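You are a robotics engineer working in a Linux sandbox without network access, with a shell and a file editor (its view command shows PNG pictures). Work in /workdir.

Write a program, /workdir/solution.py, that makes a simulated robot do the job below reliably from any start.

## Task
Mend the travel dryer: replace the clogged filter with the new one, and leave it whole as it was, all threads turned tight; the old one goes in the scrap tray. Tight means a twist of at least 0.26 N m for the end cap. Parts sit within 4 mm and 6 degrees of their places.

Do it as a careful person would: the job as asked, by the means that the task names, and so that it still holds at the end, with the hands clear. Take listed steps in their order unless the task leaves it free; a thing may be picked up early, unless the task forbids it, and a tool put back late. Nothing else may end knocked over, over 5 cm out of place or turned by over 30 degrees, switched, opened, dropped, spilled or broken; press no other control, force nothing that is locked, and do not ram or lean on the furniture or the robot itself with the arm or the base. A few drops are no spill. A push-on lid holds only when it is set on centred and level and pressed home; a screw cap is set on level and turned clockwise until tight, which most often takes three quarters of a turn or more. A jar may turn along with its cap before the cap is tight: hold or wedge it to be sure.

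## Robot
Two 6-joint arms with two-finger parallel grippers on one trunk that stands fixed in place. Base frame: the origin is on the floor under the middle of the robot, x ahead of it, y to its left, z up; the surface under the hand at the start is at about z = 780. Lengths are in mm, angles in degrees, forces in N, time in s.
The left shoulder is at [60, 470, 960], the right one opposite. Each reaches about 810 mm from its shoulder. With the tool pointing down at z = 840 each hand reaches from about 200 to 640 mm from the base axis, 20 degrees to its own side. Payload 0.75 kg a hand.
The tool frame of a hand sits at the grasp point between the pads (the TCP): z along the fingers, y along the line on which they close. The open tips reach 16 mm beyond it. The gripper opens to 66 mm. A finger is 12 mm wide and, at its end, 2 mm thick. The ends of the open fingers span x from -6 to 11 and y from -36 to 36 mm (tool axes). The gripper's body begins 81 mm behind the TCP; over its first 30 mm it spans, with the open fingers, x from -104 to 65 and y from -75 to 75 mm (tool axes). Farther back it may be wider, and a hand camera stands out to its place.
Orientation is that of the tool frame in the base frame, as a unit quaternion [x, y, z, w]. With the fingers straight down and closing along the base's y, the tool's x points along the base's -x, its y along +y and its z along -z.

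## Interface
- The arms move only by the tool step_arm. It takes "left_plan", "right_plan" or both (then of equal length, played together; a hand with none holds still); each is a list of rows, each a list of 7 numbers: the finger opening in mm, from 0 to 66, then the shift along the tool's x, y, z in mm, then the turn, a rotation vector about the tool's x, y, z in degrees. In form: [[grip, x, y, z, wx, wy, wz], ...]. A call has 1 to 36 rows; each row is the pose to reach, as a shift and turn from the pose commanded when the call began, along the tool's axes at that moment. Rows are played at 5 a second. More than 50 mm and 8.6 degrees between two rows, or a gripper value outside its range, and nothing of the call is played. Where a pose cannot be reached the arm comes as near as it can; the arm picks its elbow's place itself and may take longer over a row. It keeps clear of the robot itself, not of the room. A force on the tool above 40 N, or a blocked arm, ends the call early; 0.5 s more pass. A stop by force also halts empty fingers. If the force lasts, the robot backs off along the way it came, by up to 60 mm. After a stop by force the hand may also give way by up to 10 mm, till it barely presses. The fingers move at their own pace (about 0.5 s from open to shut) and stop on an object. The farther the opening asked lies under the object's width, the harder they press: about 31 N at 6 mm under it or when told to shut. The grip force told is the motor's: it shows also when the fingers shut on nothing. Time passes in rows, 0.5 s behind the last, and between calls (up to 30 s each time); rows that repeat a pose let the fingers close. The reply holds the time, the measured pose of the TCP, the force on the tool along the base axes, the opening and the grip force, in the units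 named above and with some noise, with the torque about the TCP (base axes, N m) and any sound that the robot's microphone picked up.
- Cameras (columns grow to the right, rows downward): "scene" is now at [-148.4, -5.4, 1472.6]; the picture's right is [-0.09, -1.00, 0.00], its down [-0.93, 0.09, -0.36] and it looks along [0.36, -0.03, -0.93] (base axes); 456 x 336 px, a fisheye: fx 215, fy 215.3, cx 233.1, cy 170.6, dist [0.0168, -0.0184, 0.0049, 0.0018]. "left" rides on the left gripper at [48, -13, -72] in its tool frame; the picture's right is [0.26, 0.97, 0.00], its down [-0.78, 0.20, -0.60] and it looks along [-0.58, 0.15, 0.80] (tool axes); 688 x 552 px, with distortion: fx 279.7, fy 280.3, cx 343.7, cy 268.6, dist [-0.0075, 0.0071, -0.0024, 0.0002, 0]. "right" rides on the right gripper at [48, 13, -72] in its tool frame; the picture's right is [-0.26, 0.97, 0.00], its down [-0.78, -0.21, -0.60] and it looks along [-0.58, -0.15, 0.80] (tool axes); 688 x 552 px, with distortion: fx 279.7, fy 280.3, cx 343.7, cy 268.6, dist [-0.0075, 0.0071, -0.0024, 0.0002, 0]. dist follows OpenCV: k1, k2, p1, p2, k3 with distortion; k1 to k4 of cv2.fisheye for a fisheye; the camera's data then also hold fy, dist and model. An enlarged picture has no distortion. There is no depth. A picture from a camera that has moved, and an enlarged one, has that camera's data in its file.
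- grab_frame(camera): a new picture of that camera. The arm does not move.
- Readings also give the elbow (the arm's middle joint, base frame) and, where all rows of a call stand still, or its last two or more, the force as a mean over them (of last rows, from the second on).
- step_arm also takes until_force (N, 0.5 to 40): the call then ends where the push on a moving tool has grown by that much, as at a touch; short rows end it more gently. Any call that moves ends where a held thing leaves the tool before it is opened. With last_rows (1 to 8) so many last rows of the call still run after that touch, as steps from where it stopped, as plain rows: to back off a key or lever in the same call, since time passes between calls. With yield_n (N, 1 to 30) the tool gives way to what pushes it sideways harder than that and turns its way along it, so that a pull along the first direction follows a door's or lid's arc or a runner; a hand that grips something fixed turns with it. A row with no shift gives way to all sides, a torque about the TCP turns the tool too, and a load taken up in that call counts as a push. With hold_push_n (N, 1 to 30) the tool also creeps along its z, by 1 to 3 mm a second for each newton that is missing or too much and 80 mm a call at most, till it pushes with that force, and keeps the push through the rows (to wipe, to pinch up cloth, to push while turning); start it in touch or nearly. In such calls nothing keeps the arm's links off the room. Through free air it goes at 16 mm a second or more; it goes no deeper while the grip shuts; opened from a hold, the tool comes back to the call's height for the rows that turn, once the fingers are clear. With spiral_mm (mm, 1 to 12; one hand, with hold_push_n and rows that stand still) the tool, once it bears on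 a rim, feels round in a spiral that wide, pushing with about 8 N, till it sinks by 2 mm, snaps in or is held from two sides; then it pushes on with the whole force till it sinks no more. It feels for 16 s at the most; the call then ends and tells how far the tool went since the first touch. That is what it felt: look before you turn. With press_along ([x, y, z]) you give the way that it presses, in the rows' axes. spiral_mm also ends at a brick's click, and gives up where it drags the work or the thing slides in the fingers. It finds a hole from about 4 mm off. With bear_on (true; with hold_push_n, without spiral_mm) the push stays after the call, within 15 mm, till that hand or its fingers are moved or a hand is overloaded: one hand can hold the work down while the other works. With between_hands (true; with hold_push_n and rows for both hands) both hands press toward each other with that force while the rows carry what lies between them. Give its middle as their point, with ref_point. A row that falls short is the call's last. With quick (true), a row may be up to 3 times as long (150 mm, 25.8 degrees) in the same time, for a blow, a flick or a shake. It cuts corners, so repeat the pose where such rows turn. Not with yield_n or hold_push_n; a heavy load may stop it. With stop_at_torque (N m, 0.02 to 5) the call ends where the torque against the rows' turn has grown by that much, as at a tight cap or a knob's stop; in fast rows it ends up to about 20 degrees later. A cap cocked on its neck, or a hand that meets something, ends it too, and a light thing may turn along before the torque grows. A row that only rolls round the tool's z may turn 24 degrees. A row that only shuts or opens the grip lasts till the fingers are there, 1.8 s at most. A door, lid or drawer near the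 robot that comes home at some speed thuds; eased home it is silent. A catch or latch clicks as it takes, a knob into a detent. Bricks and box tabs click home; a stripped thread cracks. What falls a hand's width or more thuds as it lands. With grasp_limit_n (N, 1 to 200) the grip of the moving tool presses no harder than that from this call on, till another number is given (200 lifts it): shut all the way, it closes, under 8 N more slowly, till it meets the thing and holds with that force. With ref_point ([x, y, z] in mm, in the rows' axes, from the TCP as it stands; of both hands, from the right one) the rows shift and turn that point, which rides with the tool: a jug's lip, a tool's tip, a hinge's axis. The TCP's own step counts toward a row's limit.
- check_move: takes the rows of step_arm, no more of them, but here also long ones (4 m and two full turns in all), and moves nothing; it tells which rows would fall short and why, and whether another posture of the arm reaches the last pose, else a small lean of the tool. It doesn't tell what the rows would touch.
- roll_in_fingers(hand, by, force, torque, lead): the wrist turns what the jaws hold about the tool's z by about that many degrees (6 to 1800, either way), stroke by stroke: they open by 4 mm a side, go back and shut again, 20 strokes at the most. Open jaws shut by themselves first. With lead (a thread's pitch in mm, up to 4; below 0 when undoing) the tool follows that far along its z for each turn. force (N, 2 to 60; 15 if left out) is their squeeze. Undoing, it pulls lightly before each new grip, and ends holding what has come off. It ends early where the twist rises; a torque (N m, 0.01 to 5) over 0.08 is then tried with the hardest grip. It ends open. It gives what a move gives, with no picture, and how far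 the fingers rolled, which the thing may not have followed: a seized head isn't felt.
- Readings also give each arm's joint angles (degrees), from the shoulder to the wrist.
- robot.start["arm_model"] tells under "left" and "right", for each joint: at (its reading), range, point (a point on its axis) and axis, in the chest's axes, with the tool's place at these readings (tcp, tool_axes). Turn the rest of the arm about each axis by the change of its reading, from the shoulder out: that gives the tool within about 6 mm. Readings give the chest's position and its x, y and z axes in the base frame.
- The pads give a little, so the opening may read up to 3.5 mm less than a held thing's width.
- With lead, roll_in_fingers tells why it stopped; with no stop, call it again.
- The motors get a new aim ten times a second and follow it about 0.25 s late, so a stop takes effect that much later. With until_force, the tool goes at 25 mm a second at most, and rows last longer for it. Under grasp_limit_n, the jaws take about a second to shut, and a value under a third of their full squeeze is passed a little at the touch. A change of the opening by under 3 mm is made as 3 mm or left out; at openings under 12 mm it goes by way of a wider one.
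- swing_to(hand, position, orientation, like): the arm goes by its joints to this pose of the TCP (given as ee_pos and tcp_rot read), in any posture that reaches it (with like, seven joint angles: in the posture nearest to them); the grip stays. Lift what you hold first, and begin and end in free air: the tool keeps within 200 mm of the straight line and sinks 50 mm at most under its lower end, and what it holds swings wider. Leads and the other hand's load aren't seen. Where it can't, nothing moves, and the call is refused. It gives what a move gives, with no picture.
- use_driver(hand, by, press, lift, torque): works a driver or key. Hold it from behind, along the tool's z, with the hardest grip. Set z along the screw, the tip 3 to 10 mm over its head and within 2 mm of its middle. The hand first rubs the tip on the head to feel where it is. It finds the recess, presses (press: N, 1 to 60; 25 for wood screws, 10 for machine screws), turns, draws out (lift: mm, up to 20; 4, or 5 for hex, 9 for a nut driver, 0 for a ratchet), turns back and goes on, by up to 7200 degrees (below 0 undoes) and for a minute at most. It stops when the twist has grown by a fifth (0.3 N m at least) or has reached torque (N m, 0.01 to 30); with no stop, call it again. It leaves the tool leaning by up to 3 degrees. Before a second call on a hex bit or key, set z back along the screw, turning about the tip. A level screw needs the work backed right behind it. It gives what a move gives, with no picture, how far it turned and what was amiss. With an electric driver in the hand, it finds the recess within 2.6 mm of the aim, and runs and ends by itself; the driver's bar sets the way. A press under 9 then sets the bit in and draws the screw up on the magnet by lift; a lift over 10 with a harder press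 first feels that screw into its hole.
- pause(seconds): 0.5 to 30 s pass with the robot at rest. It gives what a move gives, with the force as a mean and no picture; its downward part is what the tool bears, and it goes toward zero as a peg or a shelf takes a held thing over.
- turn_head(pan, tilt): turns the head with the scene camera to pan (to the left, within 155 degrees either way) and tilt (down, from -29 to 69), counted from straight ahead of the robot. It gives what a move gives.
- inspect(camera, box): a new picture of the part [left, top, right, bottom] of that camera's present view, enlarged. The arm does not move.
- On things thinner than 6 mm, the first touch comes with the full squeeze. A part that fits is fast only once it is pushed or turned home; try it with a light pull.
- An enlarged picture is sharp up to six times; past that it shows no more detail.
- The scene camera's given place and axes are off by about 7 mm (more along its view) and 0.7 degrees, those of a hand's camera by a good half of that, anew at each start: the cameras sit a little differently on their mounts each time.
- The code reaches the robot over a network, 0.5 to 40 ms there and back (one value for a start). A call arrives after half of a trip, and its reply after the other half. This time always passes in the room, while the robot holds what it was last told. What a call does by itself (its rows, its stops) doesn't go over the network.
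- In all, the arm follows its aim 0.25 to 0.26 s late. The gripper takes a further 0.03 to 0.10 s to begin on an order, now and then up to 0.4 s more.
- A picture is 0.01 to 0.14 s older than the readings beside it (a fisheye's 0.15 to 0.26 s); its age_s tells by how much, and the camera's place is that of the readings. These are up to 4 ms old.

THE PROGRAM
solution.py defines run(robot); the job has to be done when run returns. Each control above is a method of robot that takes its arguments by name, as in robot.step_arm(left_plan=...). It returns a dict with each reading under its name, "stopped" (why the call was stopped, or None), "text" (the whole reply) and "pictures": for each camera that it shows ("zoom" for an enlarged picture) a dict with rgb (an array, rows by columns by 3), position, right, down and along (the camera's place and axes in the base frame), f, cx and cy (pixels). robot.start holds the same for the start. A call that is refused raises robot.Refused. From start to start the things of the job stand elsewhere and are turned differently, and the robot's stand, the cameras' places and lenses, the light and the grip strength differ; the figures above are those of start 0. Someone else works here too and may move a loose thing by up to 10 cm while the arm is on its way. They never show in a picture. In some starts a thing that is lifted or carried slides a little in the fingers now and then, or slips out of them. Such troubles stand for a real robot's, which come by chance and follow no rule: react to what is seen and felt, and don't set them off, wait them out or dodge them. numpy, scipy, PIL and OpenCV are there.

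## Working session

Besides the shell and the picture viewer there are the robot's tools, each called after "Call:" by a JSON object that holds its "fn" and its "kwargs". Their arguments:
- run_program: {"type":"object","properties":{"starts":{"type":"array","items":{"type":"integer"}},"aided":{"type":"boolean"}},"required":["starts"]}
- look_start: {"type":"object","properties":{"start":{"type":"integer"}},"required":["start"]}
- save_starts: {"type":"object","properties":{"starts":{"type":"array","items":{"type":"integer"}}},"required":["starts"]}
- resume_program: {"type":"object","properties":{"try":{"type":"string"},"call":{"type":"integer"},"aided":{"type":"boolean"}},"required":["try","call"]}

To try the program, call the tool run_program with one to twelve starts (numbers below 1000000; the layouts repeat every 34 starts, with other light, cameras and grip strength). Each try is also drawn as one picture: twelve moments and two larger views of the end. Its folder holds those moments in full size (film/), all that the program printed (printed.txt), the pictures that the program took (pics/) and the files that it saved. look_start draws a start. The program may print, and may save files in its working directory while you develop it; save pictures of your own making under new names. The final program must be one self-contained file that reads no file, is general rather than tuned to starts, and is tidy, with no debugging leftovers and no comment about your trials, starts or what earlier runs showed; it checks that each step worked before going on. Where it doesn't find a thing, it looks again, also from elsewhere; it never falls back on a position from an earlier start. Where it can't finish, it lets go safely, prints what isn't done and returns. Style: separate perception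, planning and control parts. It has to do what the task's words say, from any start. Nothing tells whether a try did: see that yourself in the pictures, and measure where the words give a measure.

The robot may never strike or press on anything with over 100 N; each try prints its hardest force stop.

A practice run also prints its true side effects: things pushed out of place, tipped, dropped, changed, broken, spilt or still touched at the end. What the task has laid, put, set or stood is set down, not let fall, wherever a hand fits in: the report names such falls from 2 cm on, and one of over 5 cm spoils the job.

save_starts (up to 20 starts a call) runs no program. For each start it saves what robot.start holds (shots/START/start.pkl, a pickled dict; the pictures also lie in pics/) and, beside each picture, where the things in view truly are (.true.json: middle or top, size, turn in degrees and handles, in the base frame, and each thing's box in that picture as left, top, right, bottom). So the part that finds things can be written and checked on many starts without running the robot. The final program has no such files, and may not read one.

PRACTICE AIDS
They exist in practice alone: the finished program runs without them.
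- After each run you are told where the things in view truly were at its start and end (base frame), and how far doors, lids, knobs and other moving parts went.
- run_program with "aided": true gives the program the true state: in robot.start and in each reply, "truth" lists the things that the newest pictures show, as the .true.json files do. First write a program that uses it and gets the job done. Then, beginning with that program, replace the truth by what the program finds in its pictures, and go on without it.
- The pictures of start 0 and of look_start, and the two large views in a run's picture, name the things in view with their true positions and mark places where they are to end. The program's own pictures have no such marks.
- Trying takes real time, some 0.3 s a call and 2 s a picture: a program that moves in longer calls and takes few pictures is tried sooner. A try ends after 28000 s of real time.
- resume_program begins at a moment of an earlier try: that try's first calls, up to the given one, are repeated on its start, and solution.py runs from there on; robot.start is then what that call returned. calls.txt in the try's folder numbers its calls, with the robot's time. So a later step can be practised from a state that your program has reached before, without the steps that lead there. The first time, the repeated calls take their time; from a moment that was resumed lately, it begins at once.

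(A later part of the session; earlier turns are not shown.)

```bash
cd /workdir; wc -l dev/p_*.py; ls dev
```

```text
  278 dev/p_arm.py
   65 dev/p_finger.py
   69 dev/p_head.py
  623 dev/p_job.py
  215 dev/p_plan.py
  185 dev/p_round.py
  166 dev/p_scene.py
  132 dev/p_shapes.py
  124 dev/p_view.py
 1857 total
base.py
crop.py
ed.py
final_042.py
final_045.py
final_061.py
fing.pkl
fing0.py
fing1.py
lg.py
mk.sh
mkx.sh
mont.py
old_job1.py
old_job3.py
old_job4.py
old_round.py
ov.py
p_arm.py
p_finger.py
p_head.py
p_job.py
p_plan.py
p_round.py
p_scene.py
p_shapes.py
p_view.py
pm.py
sh.sh
sum.py
t1.py
t10.py
t11.py
t12.py
t13.py
t14.py
t15.py
t16.py
t17.py
t18.py
t19.py
t2.py
t20.py
t21.py
t22.py
t23.py
t24.py
t25.py
t26.py
t27.py
t28.py
t29.py
t3.py
t30.py
t31.py
t32.py
t4.py
t5.py
t6.py
t7.py
t8.py
t9.py
tl.py
truth.py
v061
x1.py
x2.py
x3.py
x4.py
x5.py
x6.py
x7.py
x_base.py
x_dev.py
y1.py
y10.py
y11.py
y12.py
y13.py
y14.py
y15.py
y16.py
y17.py
y18.py
y19.py
y2.py
y3.py
y4.py
y5.py
y6.py
y7.py
y8.py
y9.py
```

```bash
cd /workdir/dev; cat p_job.py
```

```text
# ======================================================================================================================
# The job
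# ======================================================================================================================

MENDED = [NEW_FILTER, COVER, CAP]
THREAD_TURN = 360 * THREAD_LENGTH / PITCH
TIGHT = 0.40                            # N m as read: the 0.26 asked for, with a margin for the wrist's friction
FIRM = 40                               # squeeze for loosening and tightening
OVERVIEW = (160, -520), (760, 640)
LOOKOUTS = (380, 60), (380, 330), (380, -210), (540, 200), (540, -100), (330, 520), (330, -420)
SURE = 0.45                             # quality of a fit that shows a part to be there
LIKELY = 0.3                            # and of one that bears out a thing where it is expected
DISTINCT = 0.24                         # by how much the fit of a loose part has to beat chance
MOST_TROUBLES = 12


class Bench:
    """What is known of the things on the table, and the close looks that keep it up to date."""

    def __init__(self):
        self.fitted = [OLD_FILTER, COVER, CAP]      # innermost first
        self.loose = {}                             # placed shapes of the other parts, as far as they are known
        self.lost = {NEW_FILTER: None}              # where the rest were last seen
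        self.dryer = self.handle = None             # the top of the dryer's body, and the way its handle points
        self.snags = np.zeros((0, 4))               # balls where the fingers last met something beside a part
        self.top = self.dryer_in_top = self.tray_in_top = self.leaflet_in_top = None

    @property
    def shift(self):
        """From places in the head's top view to places as the hand that last saw the dryer has them."""
        return (self.dryer - self.dryer_in_top) * [1, 1, 0]

    @property
    def tray(self):
        return self.tray_in_top + self.shift

    @property
    def obstacles(self):
        leaflet = leaflet_obstacle(self.leaflet_in_top) + np.append(self.shift, 0)
        return np.vstack([dryer_obstacle(self.dryer, self.handle), leaflet, self.snags])

    @property
    def askew(self):
        """The loose parts that aren't on the table: they lie on the dryer without being fitted, or are held up."""
        return [part for part, place in self.loose.items() if place.origin[2] > BODY_TOP - 20]

    @property
    def upturned(self):
        return [part for part in self.loose if part.upright]

    def place_of(self, part):
        if part in self.fitted:
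            return Placed(part.shape, self.dryer + part.seat * UP, UP)
        return self.loose[part]

    def in_tray(self, part):
        return level_distance(self.place_of(part).origin, self.tray) < TRAY_SIZE.min() / 2

    def round_cap(self, arm):
        """Whether this hand's fingers are round the cap on the dryer."""
        return (self.dryer is not None and CAP in self.fitted
                and np.linalg.norm(arm.pinch_point - self.place_of(CAP).at(CAP.pinch + 2)) < 10)

    def parking(self, side, lean, part):
        taken = [place.origin - self.shift for place in self.loose.values()]
        spots = [(merit, spot + self.shift) for merit, spot in parking_spots(self.top, self.dryer_in_top, taken)]
        return plan_parking(side, lean, part, spots, self.obstacles)

    def forget(self, part):
        if part in self.fitted:
            self.fitted.remove(part)
        self.loose.pop(part, None)

    def lose(self, part, point):
        self.forget(part)
        self.lost[part.upright or part] = point

    def size_up(self, arm):
        """Find the dryer as it stands freely, and with it the hand's tilt. Returns the view and the fit."""
        view = arm.look(self.dryer)
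        fit = locate_whole_dryer(view, Placed(BODY, [*self.dryer[:2], BODY_TOP], UP), (45, 18, 12))
        if fit.quality < LIKELY:
            arm.tilt = np.zeros(3)
            raise Trouble("the dryer isn't where it was")
        self.dryer = arm.learn_tilt(fit).origin
        return view, fit

    def check_fitted(self, view, dryer):
        """Make sure that the outermost part on the dryer is the one it should be."""
        if self.fitted and locate_on_dryer(view, dryer, self.fitted[-1]).quality < SURE:
            missing = self.fitted[-1]
            self.lose(missing, self.dryer)
            raise Trouble(f"the {missing.name} isn't on the dryer")

    def see_dryer(self, view, fitted, leeway):
        """Fit the dryer from near by, and follow it as it rocks in its stand."""
        fit = locate_dryer(view, Placed(BODY, self.dryer, UP), fitted, leeway)
        if fit.quality < 0.2:
            raise Trouble("the dryer isn't where it was")
        self.dryer = np.append(fit.at(THREAD_TOP)[:2], self.dryer[2])
        return fit

    def see_part(self, arm, part, radius):
        known = self.place_of(part)
        view = arm.look(known.at(part.height / 2))
        if part in self.fitted:
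            fit = locate_on_dryer(view, self.see_dryer(view, self.fitted, (radius, 4, 2)), part)
            there = fit.quality > SURE
        else:
            fit = self.loose[part] = (
                locate(view, known, (1.5 * radius, min(radius, 25), 14)) if part in self.askew else
                locate(view, Placed(part.shape, known.origin, UP), (radius, min(radius, 15), 8)))
            there = beyond_chance(view, fit) > DISTINCT
        if not there:
            self.lose(part, known.origin)
            raise Trouble(f"the {part.name} isn't where it was")
        return fit

    def see_cap(self, arm, cap):
        """The cap on its thread, between the open fingers."""
        view = arm.look(cap.origin)
        cap = locate(view, Placed(CAP.shape, cap.origin, UP), (8, 7, 7))
        if cap.quality < SURE:
            raise Trouble("the end cap isn't seen on its thread")
        return cap

    @staticmethod
    def see_held(arm, point=None, zoom=2.0):
        """Find how the held part lies in the fingers. Returns the view."""
        if not arm.holds:
            raise Trouble(f"the {arm.part.name} has slipped out")
        view = arm.look(arm.carried.at(arm.part.height / 2) if point is None else point, zoom)
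        fit = locate(view, arm.carried, (10, 10, 20))
        if fit.quality < LIKELY:
            raise Trouble(f"the {arm.part.name} isn't seen in the fingers")
        arm.held = fit.relative_to(*arm.pose)
        view.blockers.append(fit)
        return view

    def see_tray(self, arm):
        """The middle of the tray's floor, under the held part."""
        view = arm.look(self.tray, 1)
        view.blockers.append(arm.carried)
        middle = follow_tray(view, self.tray)
        if middle is None:
            raise Trouble("the scrap tray isn't where it was")
        return middle

    def held_over_dryer(self, arm):
        """Look at the held part and the dryer together. Returns how far it is off the axis and over the body."""
        view = self.see_held(arm, (arm.carried.origin + self.dryer) / 2, 1.7)
        dryer = self.see_dryer(view, [part for part in self.fitted if part is not arm.part], (4, 2.5, 1))
        return level_distance(arm.carried.origin, self.dryer), arm.carried.origin[2] - dryer.origin[2]


class Job:
    """The steps of the job. Each starts and ends with empty hands, so that any of them can be tried again."""

    def __init__(self, robot):
        rig = Rig(robot)
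        self.head = Head(rig)
        self.arms = {side: Arm(rig, side) for side in SHOULDERS}
        self.bench = Bench()
        self.scrapped = self.tight = self.cocked = False
        self.screwed = THREAD_TURN      # how far the cap is turned onto its thread

    # Looking over the table

    def use(self, side):
        """This arm, with the other one out of its way."""
        for other in self.arms.values():
            if other.side != side:
                other.withdraw()
        return self.arms[side]

    def overviews(self, near=None):
        """Top views of the table: the head's, then those of the hands, beginning over this point."""
        yield self.bench.top
        for place in ([] if near is None else [near[:2]]) + list(LOOKOUTS):
            point = np.append(place, TABLE)
            for side in nearest_first(point):
                if not self.arms[side].part and in_reach(side, *lookout(side, point)):
                    arm = self.use(side)
                    arm.travel(*lookout(side, point))
                    yield TopView([arm.look(point, 1)], *OVERVIEW)

    def look_for(self, name, finder):
        for top in self.overviews():
            found = finder(top)
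            if found is not None:
                return top, found
        raise Trouble(f"the {name} isn't found")

    def survey(self):
        bench = self.bench
        for arm in self.arms.values():
            arm.withdraw()
        self.head.face_table()
        bench.top = TopView([self.head.look([390, y, TABLE + 20], 120) for y in (-280, 60, 400)], *OVERVIEW)
        for arm in self.arms.values():
            if arm.camera is None:
                arm.calibrate()
        bench.tray_in_top = self.look_for("scrap tray", find_tray)[1]
        top, dryer = self.look_for("dryer", lambda top: find_dryer(top, bench.fitted))
        bench.handle = find_handle(top, dryer)
        bench.leaflet_in_top = find_leaflet(bench.top, dryer.origin)
        if bench.dryer is None or level_distance(dryer.origin, bench.dryer_in_top) > 10:
            bench.dryer = dryer.origin
        bench.dryer_in_top = dryer.origin

    def size_up(self, stance):
        """Look the dryer over with this hand, from a place that is true to the stance."""
        arm = self.use(stance.side)
        for _ in range(4):
            aimed = self.bench.dryer + THREAD_TOP * UP
            arm.travel(*Stance(stance.side, stance.lean).vantage(aimed))
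            view, dryer = self.bench.size_up(arm)
            if level_distance(self.bench.dryer, aimed) < 12 and angle_between(dryer.axis, UP) < 2:
                break
        return view, dryer

    def search(self, part):
        """Find a part whose place isn't known."""
        last = self.bench.lost[part]
        by_dryer = last is not None and level_distance(last, self.bench.dryer) < 60
        if not (by_dryer and self.search_dryer(part) or self.search_table(part, last)):
            raise Trouble(f"the {part.name} isn't found")
        del self.bench.lost[part]

    def search_dryer(self, part):
        bench, side = self.bench, nearest_first(self.bench.dryer)[0]
        view, dryer = self.size_up(Stance(side, 25))
        if locate_on_dryer(view, dryer, part).quality > SURE:
            bench.fitted.append(part)
            return True
        guess = Placed(part.shape, bench.dryer + (THREAD_TOP - 14) * UP, UP)
        fit = locate_askew(self.arms[side].look(guess.origin), guess, 25)
        rivals = [locate_on_dryer(view, dryer, outermost).quality for outermost in bench.fitted[-1:]]
        if fit.quality > max([SURE + 0.1, *rivals]):
            bench.loose[part] = fit
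        return part in bench.loose

    def search_table(self, part, near):
        """Go to each thing that looks like the part from afar. See from near by whether it is, and which way up."""
        bench = self.bench
        others = [place.origin for place in bench.loose.values()]
        ways_up = {way.shape: way for way in (part, *UPTURNED) if part in (way, way.upright)}
        for top in self.overviews(near):
            for guess in find_parts(top, part, near):
                if top is bench.top:
                    guess.origin += bench.shift
                stance = plan_carry(guess.at(part.pinch), guess.at(part.pinch), bench.obstacles)
                if stance is None or any(level_distance(guess.origin, other) < 30 for other in others):
                    continue
                arm = self.use(stance.side)
                tcp, axes = stance.vantage(guess.at(part.pinch))
                arm.travel(tcp - 20 * axes[:, 2], axes)
                view = arm.look(guess.at(part.height / 2))
                fit = identify(view, guess, (35, 15, 8))
                if fit.shape in ways_up and beyond_chance(view, fit) > DISTINCT:
                    bench.loose[ways_up[fit.shape]] = fit
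                    return True
                others.append(guess.origin)
        return False

    # Taking and putting

    def reach_round(self, stance, part):
        """Bring the open fingers round a part. Returns the arm, and the part as seen from near by."""
        bench, arm = self.bench, self.arms[stance.side]
        if part in bench.fitted:
            bench.check_fitted(*self.size_up(stance))
        else:
            for _ in range(3):
                aimed = bench.place_of(part).at(part.pinch)
                arm.travel(*stance.vantage(aimed))
                seen = bench.see_part(arm, part, 35).at(part.pinch)
                if part not in bench.askew and clearance(*stance.pose(seen), bench.obstacles) < 5:
                    raise Trouble(f"the hand has no room round the {part.name}")
                if level_distance(seen, aimed) < 15:
                    break
        point = bench.place_of(part).at(part.pinch)
        arm.go(*stance.pose(point + 40 * UP))
        arm.creep(*stance.pose(point + 24 * UP))
        seen = bench.see_part(arm, part, 7)
        if not arm.lower(*stance.pose(seen.at(max(part.pinch, stance.tip_depth + 1.5))), 2.2):
            bench.snags = finger_obstacle(*arm.pose)
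            raise Trouble(f"the fingers don't get round the {part.name}")
        return arm, seen

    def lift(self, arm):
        self.bench.forget(arm.part)
        self.draw_off(arm)
        arm.rise(arm.pose[0][2] + 35)
        self.bench.see_held(arm)

    def draw_off(self, arm):
        """Draw a held part that is round the spigot straight off it."""
        origin = arm.carried.origin
        way = self.bench.dryer[2] + THREAD_TOP + 6 - origin[2]
        if level_distance(origin, self.bench.dryer) < 40 and 0 < way < 50:
            tcp, axes = arm.pose
            if not arm.creep(tcp + way * UP, axes):
                raise Trouble(f"the {arm.part.name} doesn't come off")

    def take(self, part, stance):
        self.use(stance.side)
        arm, seen = self.reach_round(stance, part)
        arm.grip(part, seen, part.squeeze)
        self.lift(arm)
        return arm

    def carry_stance(self, part, target):
        stance = plan_carry(self.bench.place_of(part).at(part.pinch), target + part.pinch * UP, self.bench.obstacles)
        if stance is None:
            raise Trouble(f"no hand can carry the {part.name} there")
        return stance

    def hover(self, arm, spot):
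        """Carry the held part to a little over a spot. Returns the stance in which it can be set down there."""
        rating = rated_stance(arm.side, arm.lean, spot + arm.part.pinch * UP, self.bench.obstacles)
        if rating is None:
            raise Trouble(f"the {arm.part.name} can't be set down there")
        arm.travel(*arm.holding_pose(rating[1], spot + 42 * UP))
        self.bench.see_held(arm)
        return rating[1]

    def set_down(self, arm, stance, spot):
        bench, part = self.bench, arm.part
        if level_distance(arm.carried.origin, spot) > 12:
            arm.go(*arm.holding_pose(stance, spot + 38 * UP), 8)
        arm.go(*arm.holding_pose(stance, spot + 20 * UP), 8)
        if not arm.touch_down(50, 4) or not arm.holds or arm.carried.origin[2] > spot[2] + 12:
            raise Trouble(f"the {part.name} doesn't come to stand")
        bench.loose[part] = arm.carried
        arm.open(min(part.width + 10, OPEN))
        arm.rise(arm.pose[0][2] + 50)
        arm.open()
        bench.see_part(arm, part, 10)

    def park(self, arm):
        spot = self.bench.parking(arm.side, arm.lean, arm.part)
        if spot is None:
            raise Trouble(f"there is no room for the {arm.part.name}")
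        self.set_down(arm, self.hover(arm, spot), spot)

    def turn_over(self, upturned):
        """Take up a part that lies upside down, and hold it up from below for the other hand to take."""
        bench, part = self.bench, upturned.upright
        point = bench.place_of(upturned).at(upturned.pinch)
        stance = plan_carry(point, point, bench.obstacles, least_lean=15)
        if stance is None:
            raise Trouble(f"no hand can turn the {part.name} over")
        giver = self.take(upturned, stance)
        taker = next(arm for arm in self.arms.values() if arm is not giver)
        stance, (offer, place) = Stance(taker.side, 30), plan_offer(giver.side, giver.lean)
        self.survey()
        rest = giver.pose
        try:
            giver.go(*pointing_ahead(giver.side))
            giver.go(*giver.holding_pose(offer, place, -UP))
            bench.loose[part] = Placed(part.shape, giver.carried.at(part.height), -giver.carried.axis)
            taker.go(*stance.vantage(place))
            taker.grip(part, self.reach_round(stance, part)[1], part.squeeze)
            giver.open()
        finally:
            bench.forget(part)
            bench.lost.pop(part, None)
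            if not taker.part:
                taker.open()
            taker.rise(taker.pose[0][2] + 55)
            taker.withdraw()
            giver.go(*pointing_ahead(giver.side))
            giver.go(*rest)
        self.park(taker)
        # Have it found anew, to see which way up it stands now.
        bench.lose(part, bench.place_of(part).origin)
        self.survey()

    def bring(self, part, stance):
        """Fetch a part and lower it over the spigot till it bears."""
        bench = self.bench
        bench.check_fitted(*self.size_up(stance))
        arm = self.take(part, stance)

        def pose(height):
            if abs(arm.lean - stance.lean) > 10:
                raise Trouble(f"the {part.name} has turned in the fingers")
            return arm.holding_pose(Stance(arm.side, arm.lean), bench.dryer + height * UP)

        arm.travel(*pose(THREAD_TOP + 50))
        bench.held_over_dryer(arm)
        arm.go(*pose(THREAD_TOP + 32))
        arm.creep(*pose(THREAD_TOP + 16))
        bench.held_over_dryer(arm)
        arm.lower(*pose(THREAD_TOP + 2), 1.3)
        if part is not CAP:
            arm.creep(*pose(part.seat + 3))
        arm.touch_down(25, 4)
        aside, height = bench.held_over_dryer(arm)
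        if aside > 3 or height - part.seat > (THREAD_LENGTH + 6 if part is CAP else 9):
            raise Trouble(f"the {part.name} doesn't go on")
        bench.fitted.append(part)
        return arm

    # The cover and the filters

    def take_off(self, part):
        place = self.bench.place_of(part)
        for stance, lean in plan_take_off(place.at(part.pinch), place.axis):
            if self.bench.parking(stance.side, lean, part) is not None:
                return self.park(self.take(part, stance))
        raise Trouble(f"no hand can take the {part.name} off")

    def scrap_filter(self):
        bench = self.bench
        if not bench.in_tray(OLD_FILTER):
            arm = self.take(OLD_FILTER, self.carry_stance(OLD_FILTER, bench.tray))
            stance = self.hover(arm, bench.tray)
            self.set_down(arm, stance, bench.see_tray(arm))
            self.survey()
        if not bench.in_tray(OLD_FILTER):
            raise Trouble("the clogged filter stands beside the scrap tray")
        self.scrapped = True

    def fit(self, part):
        arm = self.bring(part, self.carry_stance(part, self.bench.dryer))
        arm.open()
        arm.rise(arm.pose[0][2] + 50)
        self.bench.see_part(arm, part, 6)

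    # The cap

    def strokes(self, suits=lambda stance: True):
        tilts = {side: arm.correction(self.bench.dryer) for side, arm in self.arms.items()}
        for stance, sweep in plan_strokes(self.bench.dryer + (CAP.seat + CAP.pinch) * UP, tilts):
            if suits(stance):
                return stance, sweep
        raise Trouble("no hand can turn the end cap")

    def grip_anew(self, arm, stance, cap, squeeze):
        """Swing the open fingers round the cap to this stance, centre them and grip. Returns the cap as seen."""
        arm.spin(stance.swivel - arm.swivel, stance.upright)
        cap = self.bench.see_cap(arm, cap)
        goal, axes = stance.pose(cap.at(CAP.pinch))
        for _ in range(3):
            error = cap.at(CAP.pinch) - arm.pinch_point
            slant = swing(arm.pose[1] @ stance.upright, UP)
            centred = np.linalg.norm(error[:2]) < 2.5 and error[2] < 5 and np.linalg.norm(slant) < 3
            if centred and error[2] > -2.5:
                break
            if stance.lean and abs(stance.swivel) > 20:
                # Arriving by the same swing each time leaves the joints' friction as it was.
                arm.spin(-0.5 * stance.swivel, stance.upright, error, slant)
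                arm.spin(0.5 * stance.swivel, stance.upright)
                continue
            if not centred:
                arm.back_off()
                arm.go(goal + 25 * UP, axes)
            arm.creep(goal, axes)
        arm.grip(CAP, cap, squeeze)
        return cap

    def turn_cap(self, arm, angle, axis, pace, torque):
        """Turn the gripped cap along its thread, till it takes this torque. Returns whether it did."""
        before = arm.swivel
        stopped = arm.spin(angle, axis, PITCH * angle / 360 * UP, pace=pace, stop_at_torque=torque)
        self.screwed -= arm.swivel - before
        return bool(stopped)

    def comes_off(self, arm):
        """Lift the cap a little, while the head watches whether the dryer comes along. If it does, set it back."""
        middle = self.bench.dryer_in_top - 45 * UP
        before = self.head.look(middle, 70)
        tcp, axes = arm.pose
        if arm.creep(tcp + 15 * UP, axes) and dryer_rise(before, self.head.look(middle, 70), middle) < 6:
            return True
        arm.touch_down(40, 3)
        return False

    def unscrew(self):
        bench = self.bench
        stance, sweep = self.strokes(lambda stance: bench.parking(stance.side, stance.lean, CAP) is not None)
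        arm, cap = self.reach_round(stance, CAP)
        for stroke in range(int(THREAD_TURN / sweep)):
            cap = self.grip_anew(arm, Stance(stance.side, stance.lean, -sweep), cap, FIRM)
            if stroke == 0 and self.screwed > 90:
                self.turn_cap(arm, 25, stance.upright, 5, 0.8)
            angle = sweep - arm.swivel
            if self.screwed > 40 and abs(self.screwed - angle) < 30:
                # A cap that is let go of at the very end of its thread may tip off it.
                angle = self.screwed - 30
            stopped = self.turn_cap(arm, angle, stance.upright, 9, 0.2)
            if (stopped or self.screwed < 0) and self.comes_off(arm):
                self.screwed, self.cocked = 0.0, False
                self.lift(arm)
                return self.park(arm)
            arm.open()
        raise Trouble("the end cap doesn't come off")

    def screw_on(self):
        bench = self.bench
        if CAP in bench.fitted:
            stance, sweep = self.strokes()
            arm, cap = self.reach_round(stance, CAP)
            arm.grip(CAP, cap, CAP.squeeze)
        else:
            point = bench.place_of(CAP).at(CAP.pinch)
            stance, sweep = self.strokes(lambda stance: rated_stance(stance.side, stance.lean, point, bench.obstacles))
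            arm = self.bring(CAP, rated_stance(stance.side, stance.lean, point, bench.obstacles)[1])
        stopped = self.turn_cap(arm, -min(sweep, 90) - arm.swivel, arm.pose[1].T @ UP, 9, 0.15)
        for _ in range(int(THREAD_TURN / sweep)):
            cap = arm.carried
            arm.open()
            if not stopped:
                self.grip_anew(arm, Stance(stance.side, stance.lean, sweep), cap, CAP.squeeze)
                stopped = self.turn_cap(arm, -sweep - arm.swivel, stance.upright, 9, 0.15)
                continue
            self.grip_anew(arm, Stance(stance.side, stance.lean, 10), cap, FIRM)
            if self.tighten(arm, stance):
                arm.open()
                arm.back_off()
                arm.rise(arm.pose[0][2] + 55)
                bench.check_fitted(*self.size_up(stance))
                self.tight = True
                return
            stopped = False
        raise Trouble("the end cap doesn't get tight")

    def tighten(self, arm, stance):
        """Turn the gripped cap on in small steps. Returns whether it got tight."""
        for _ in range(20):
            self.turn_cap(arm, -1.5, stance.upright, 9, 2 * TIGHT)
            if self.screwed < THREAD_TURN - 360 and arm.twist > TIGHT / 2:
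                self.cocked = True
                raise Trouble("the end cap binds before it is down")
            if arm.twist > TIGHT:
                return True
        return False

    # The whole

    def next_step(self):
        """Do the next thing that is missing."""
        bench, fitted = self.bench, self.bench.fitted
        holding = [arm for arm in self.arms.values() if arm.part]
        wrong = fitted != MENDED[:len(fitted)]
        if holding:
            self.park(holding[0])
        elif bench.lost:
            self.search(next(iter(bench.lost)))
        elif bench.askew:
            self.take_off(bench.askew[0])
        elif bench.upturned:
            self.turn_over(bench.upturned[0])
        elif CAP in fitted and (wrong or self.cocked):
            self.unscrew()
        elif wrong and fitted != [OLD_FILTER]:
            self.take_off(fitted[-1])
        elif not self.scrapped:
            self.scrap_filter()
        elif len(fitted) < 2:
            self.fit(MENDED[len(fitted)])
        else:
            self.screw_on()

    def get_clear(self):
        """After a trouble: let go of what is on the dryer or has slipped out, and keep the rest."""
        for arm in self.arms.values():
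            if arm.part and arm.part not in self.bench.fitted:
                if arm.holds:
                    self.draw_off(arm)
                    continue
                self.bench.lose(arm.part, arm.pose[0])
            if arm.opening < OPEN:
                arm.open()
            if self.bench.round_cap(arm):
                arm.back_off()

    def put_down(self, arm):
        """Get rid of a held part: on a parking place, or else on whatever is under the hand's place of rest."""
        if arm.part and not attempt(self.park, arm) and arm.part:
            arm.withdraw()
            arm.touch_down(arm.pose[0][2] - TABLE, 4)
            arm.open()

    def undone(self):
        steps = {"the clogged filter isn't in the scrap tray": self.scrapped,
                 **{f"the {part.name} isn't fitted": part in self.bench.fitted for part in MENDED},
                 "the end cap isn't tight": self.tight}
        return [step for step, done in steps.items() if not done]

    def work(self):
        self.get_clear()
        self.survey()
        while not self.tight:
            self.next_step()

    def do(self):
        for _ in range(MOST_TROUBLES):
            if attempt(self.work):
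                break
        attempt(self.get_clear)
        for arm in self.arms.values():
            attempt(self.put_down, arm)
            attempt(arm.withdraw)
        print("Not done: " + "; ".join(self.undone()) + "." if self.undone() else "The dryer is mended.")


def attempt(step, *arguments):
    """Returns whether the step went without trouble."""
    try:
        step(*arguments)
    except Trouble as trouble:
        print(f"Trouble: {trouble}.")
        return False
    return True


def run(robot):
    Job(robot).do()
```

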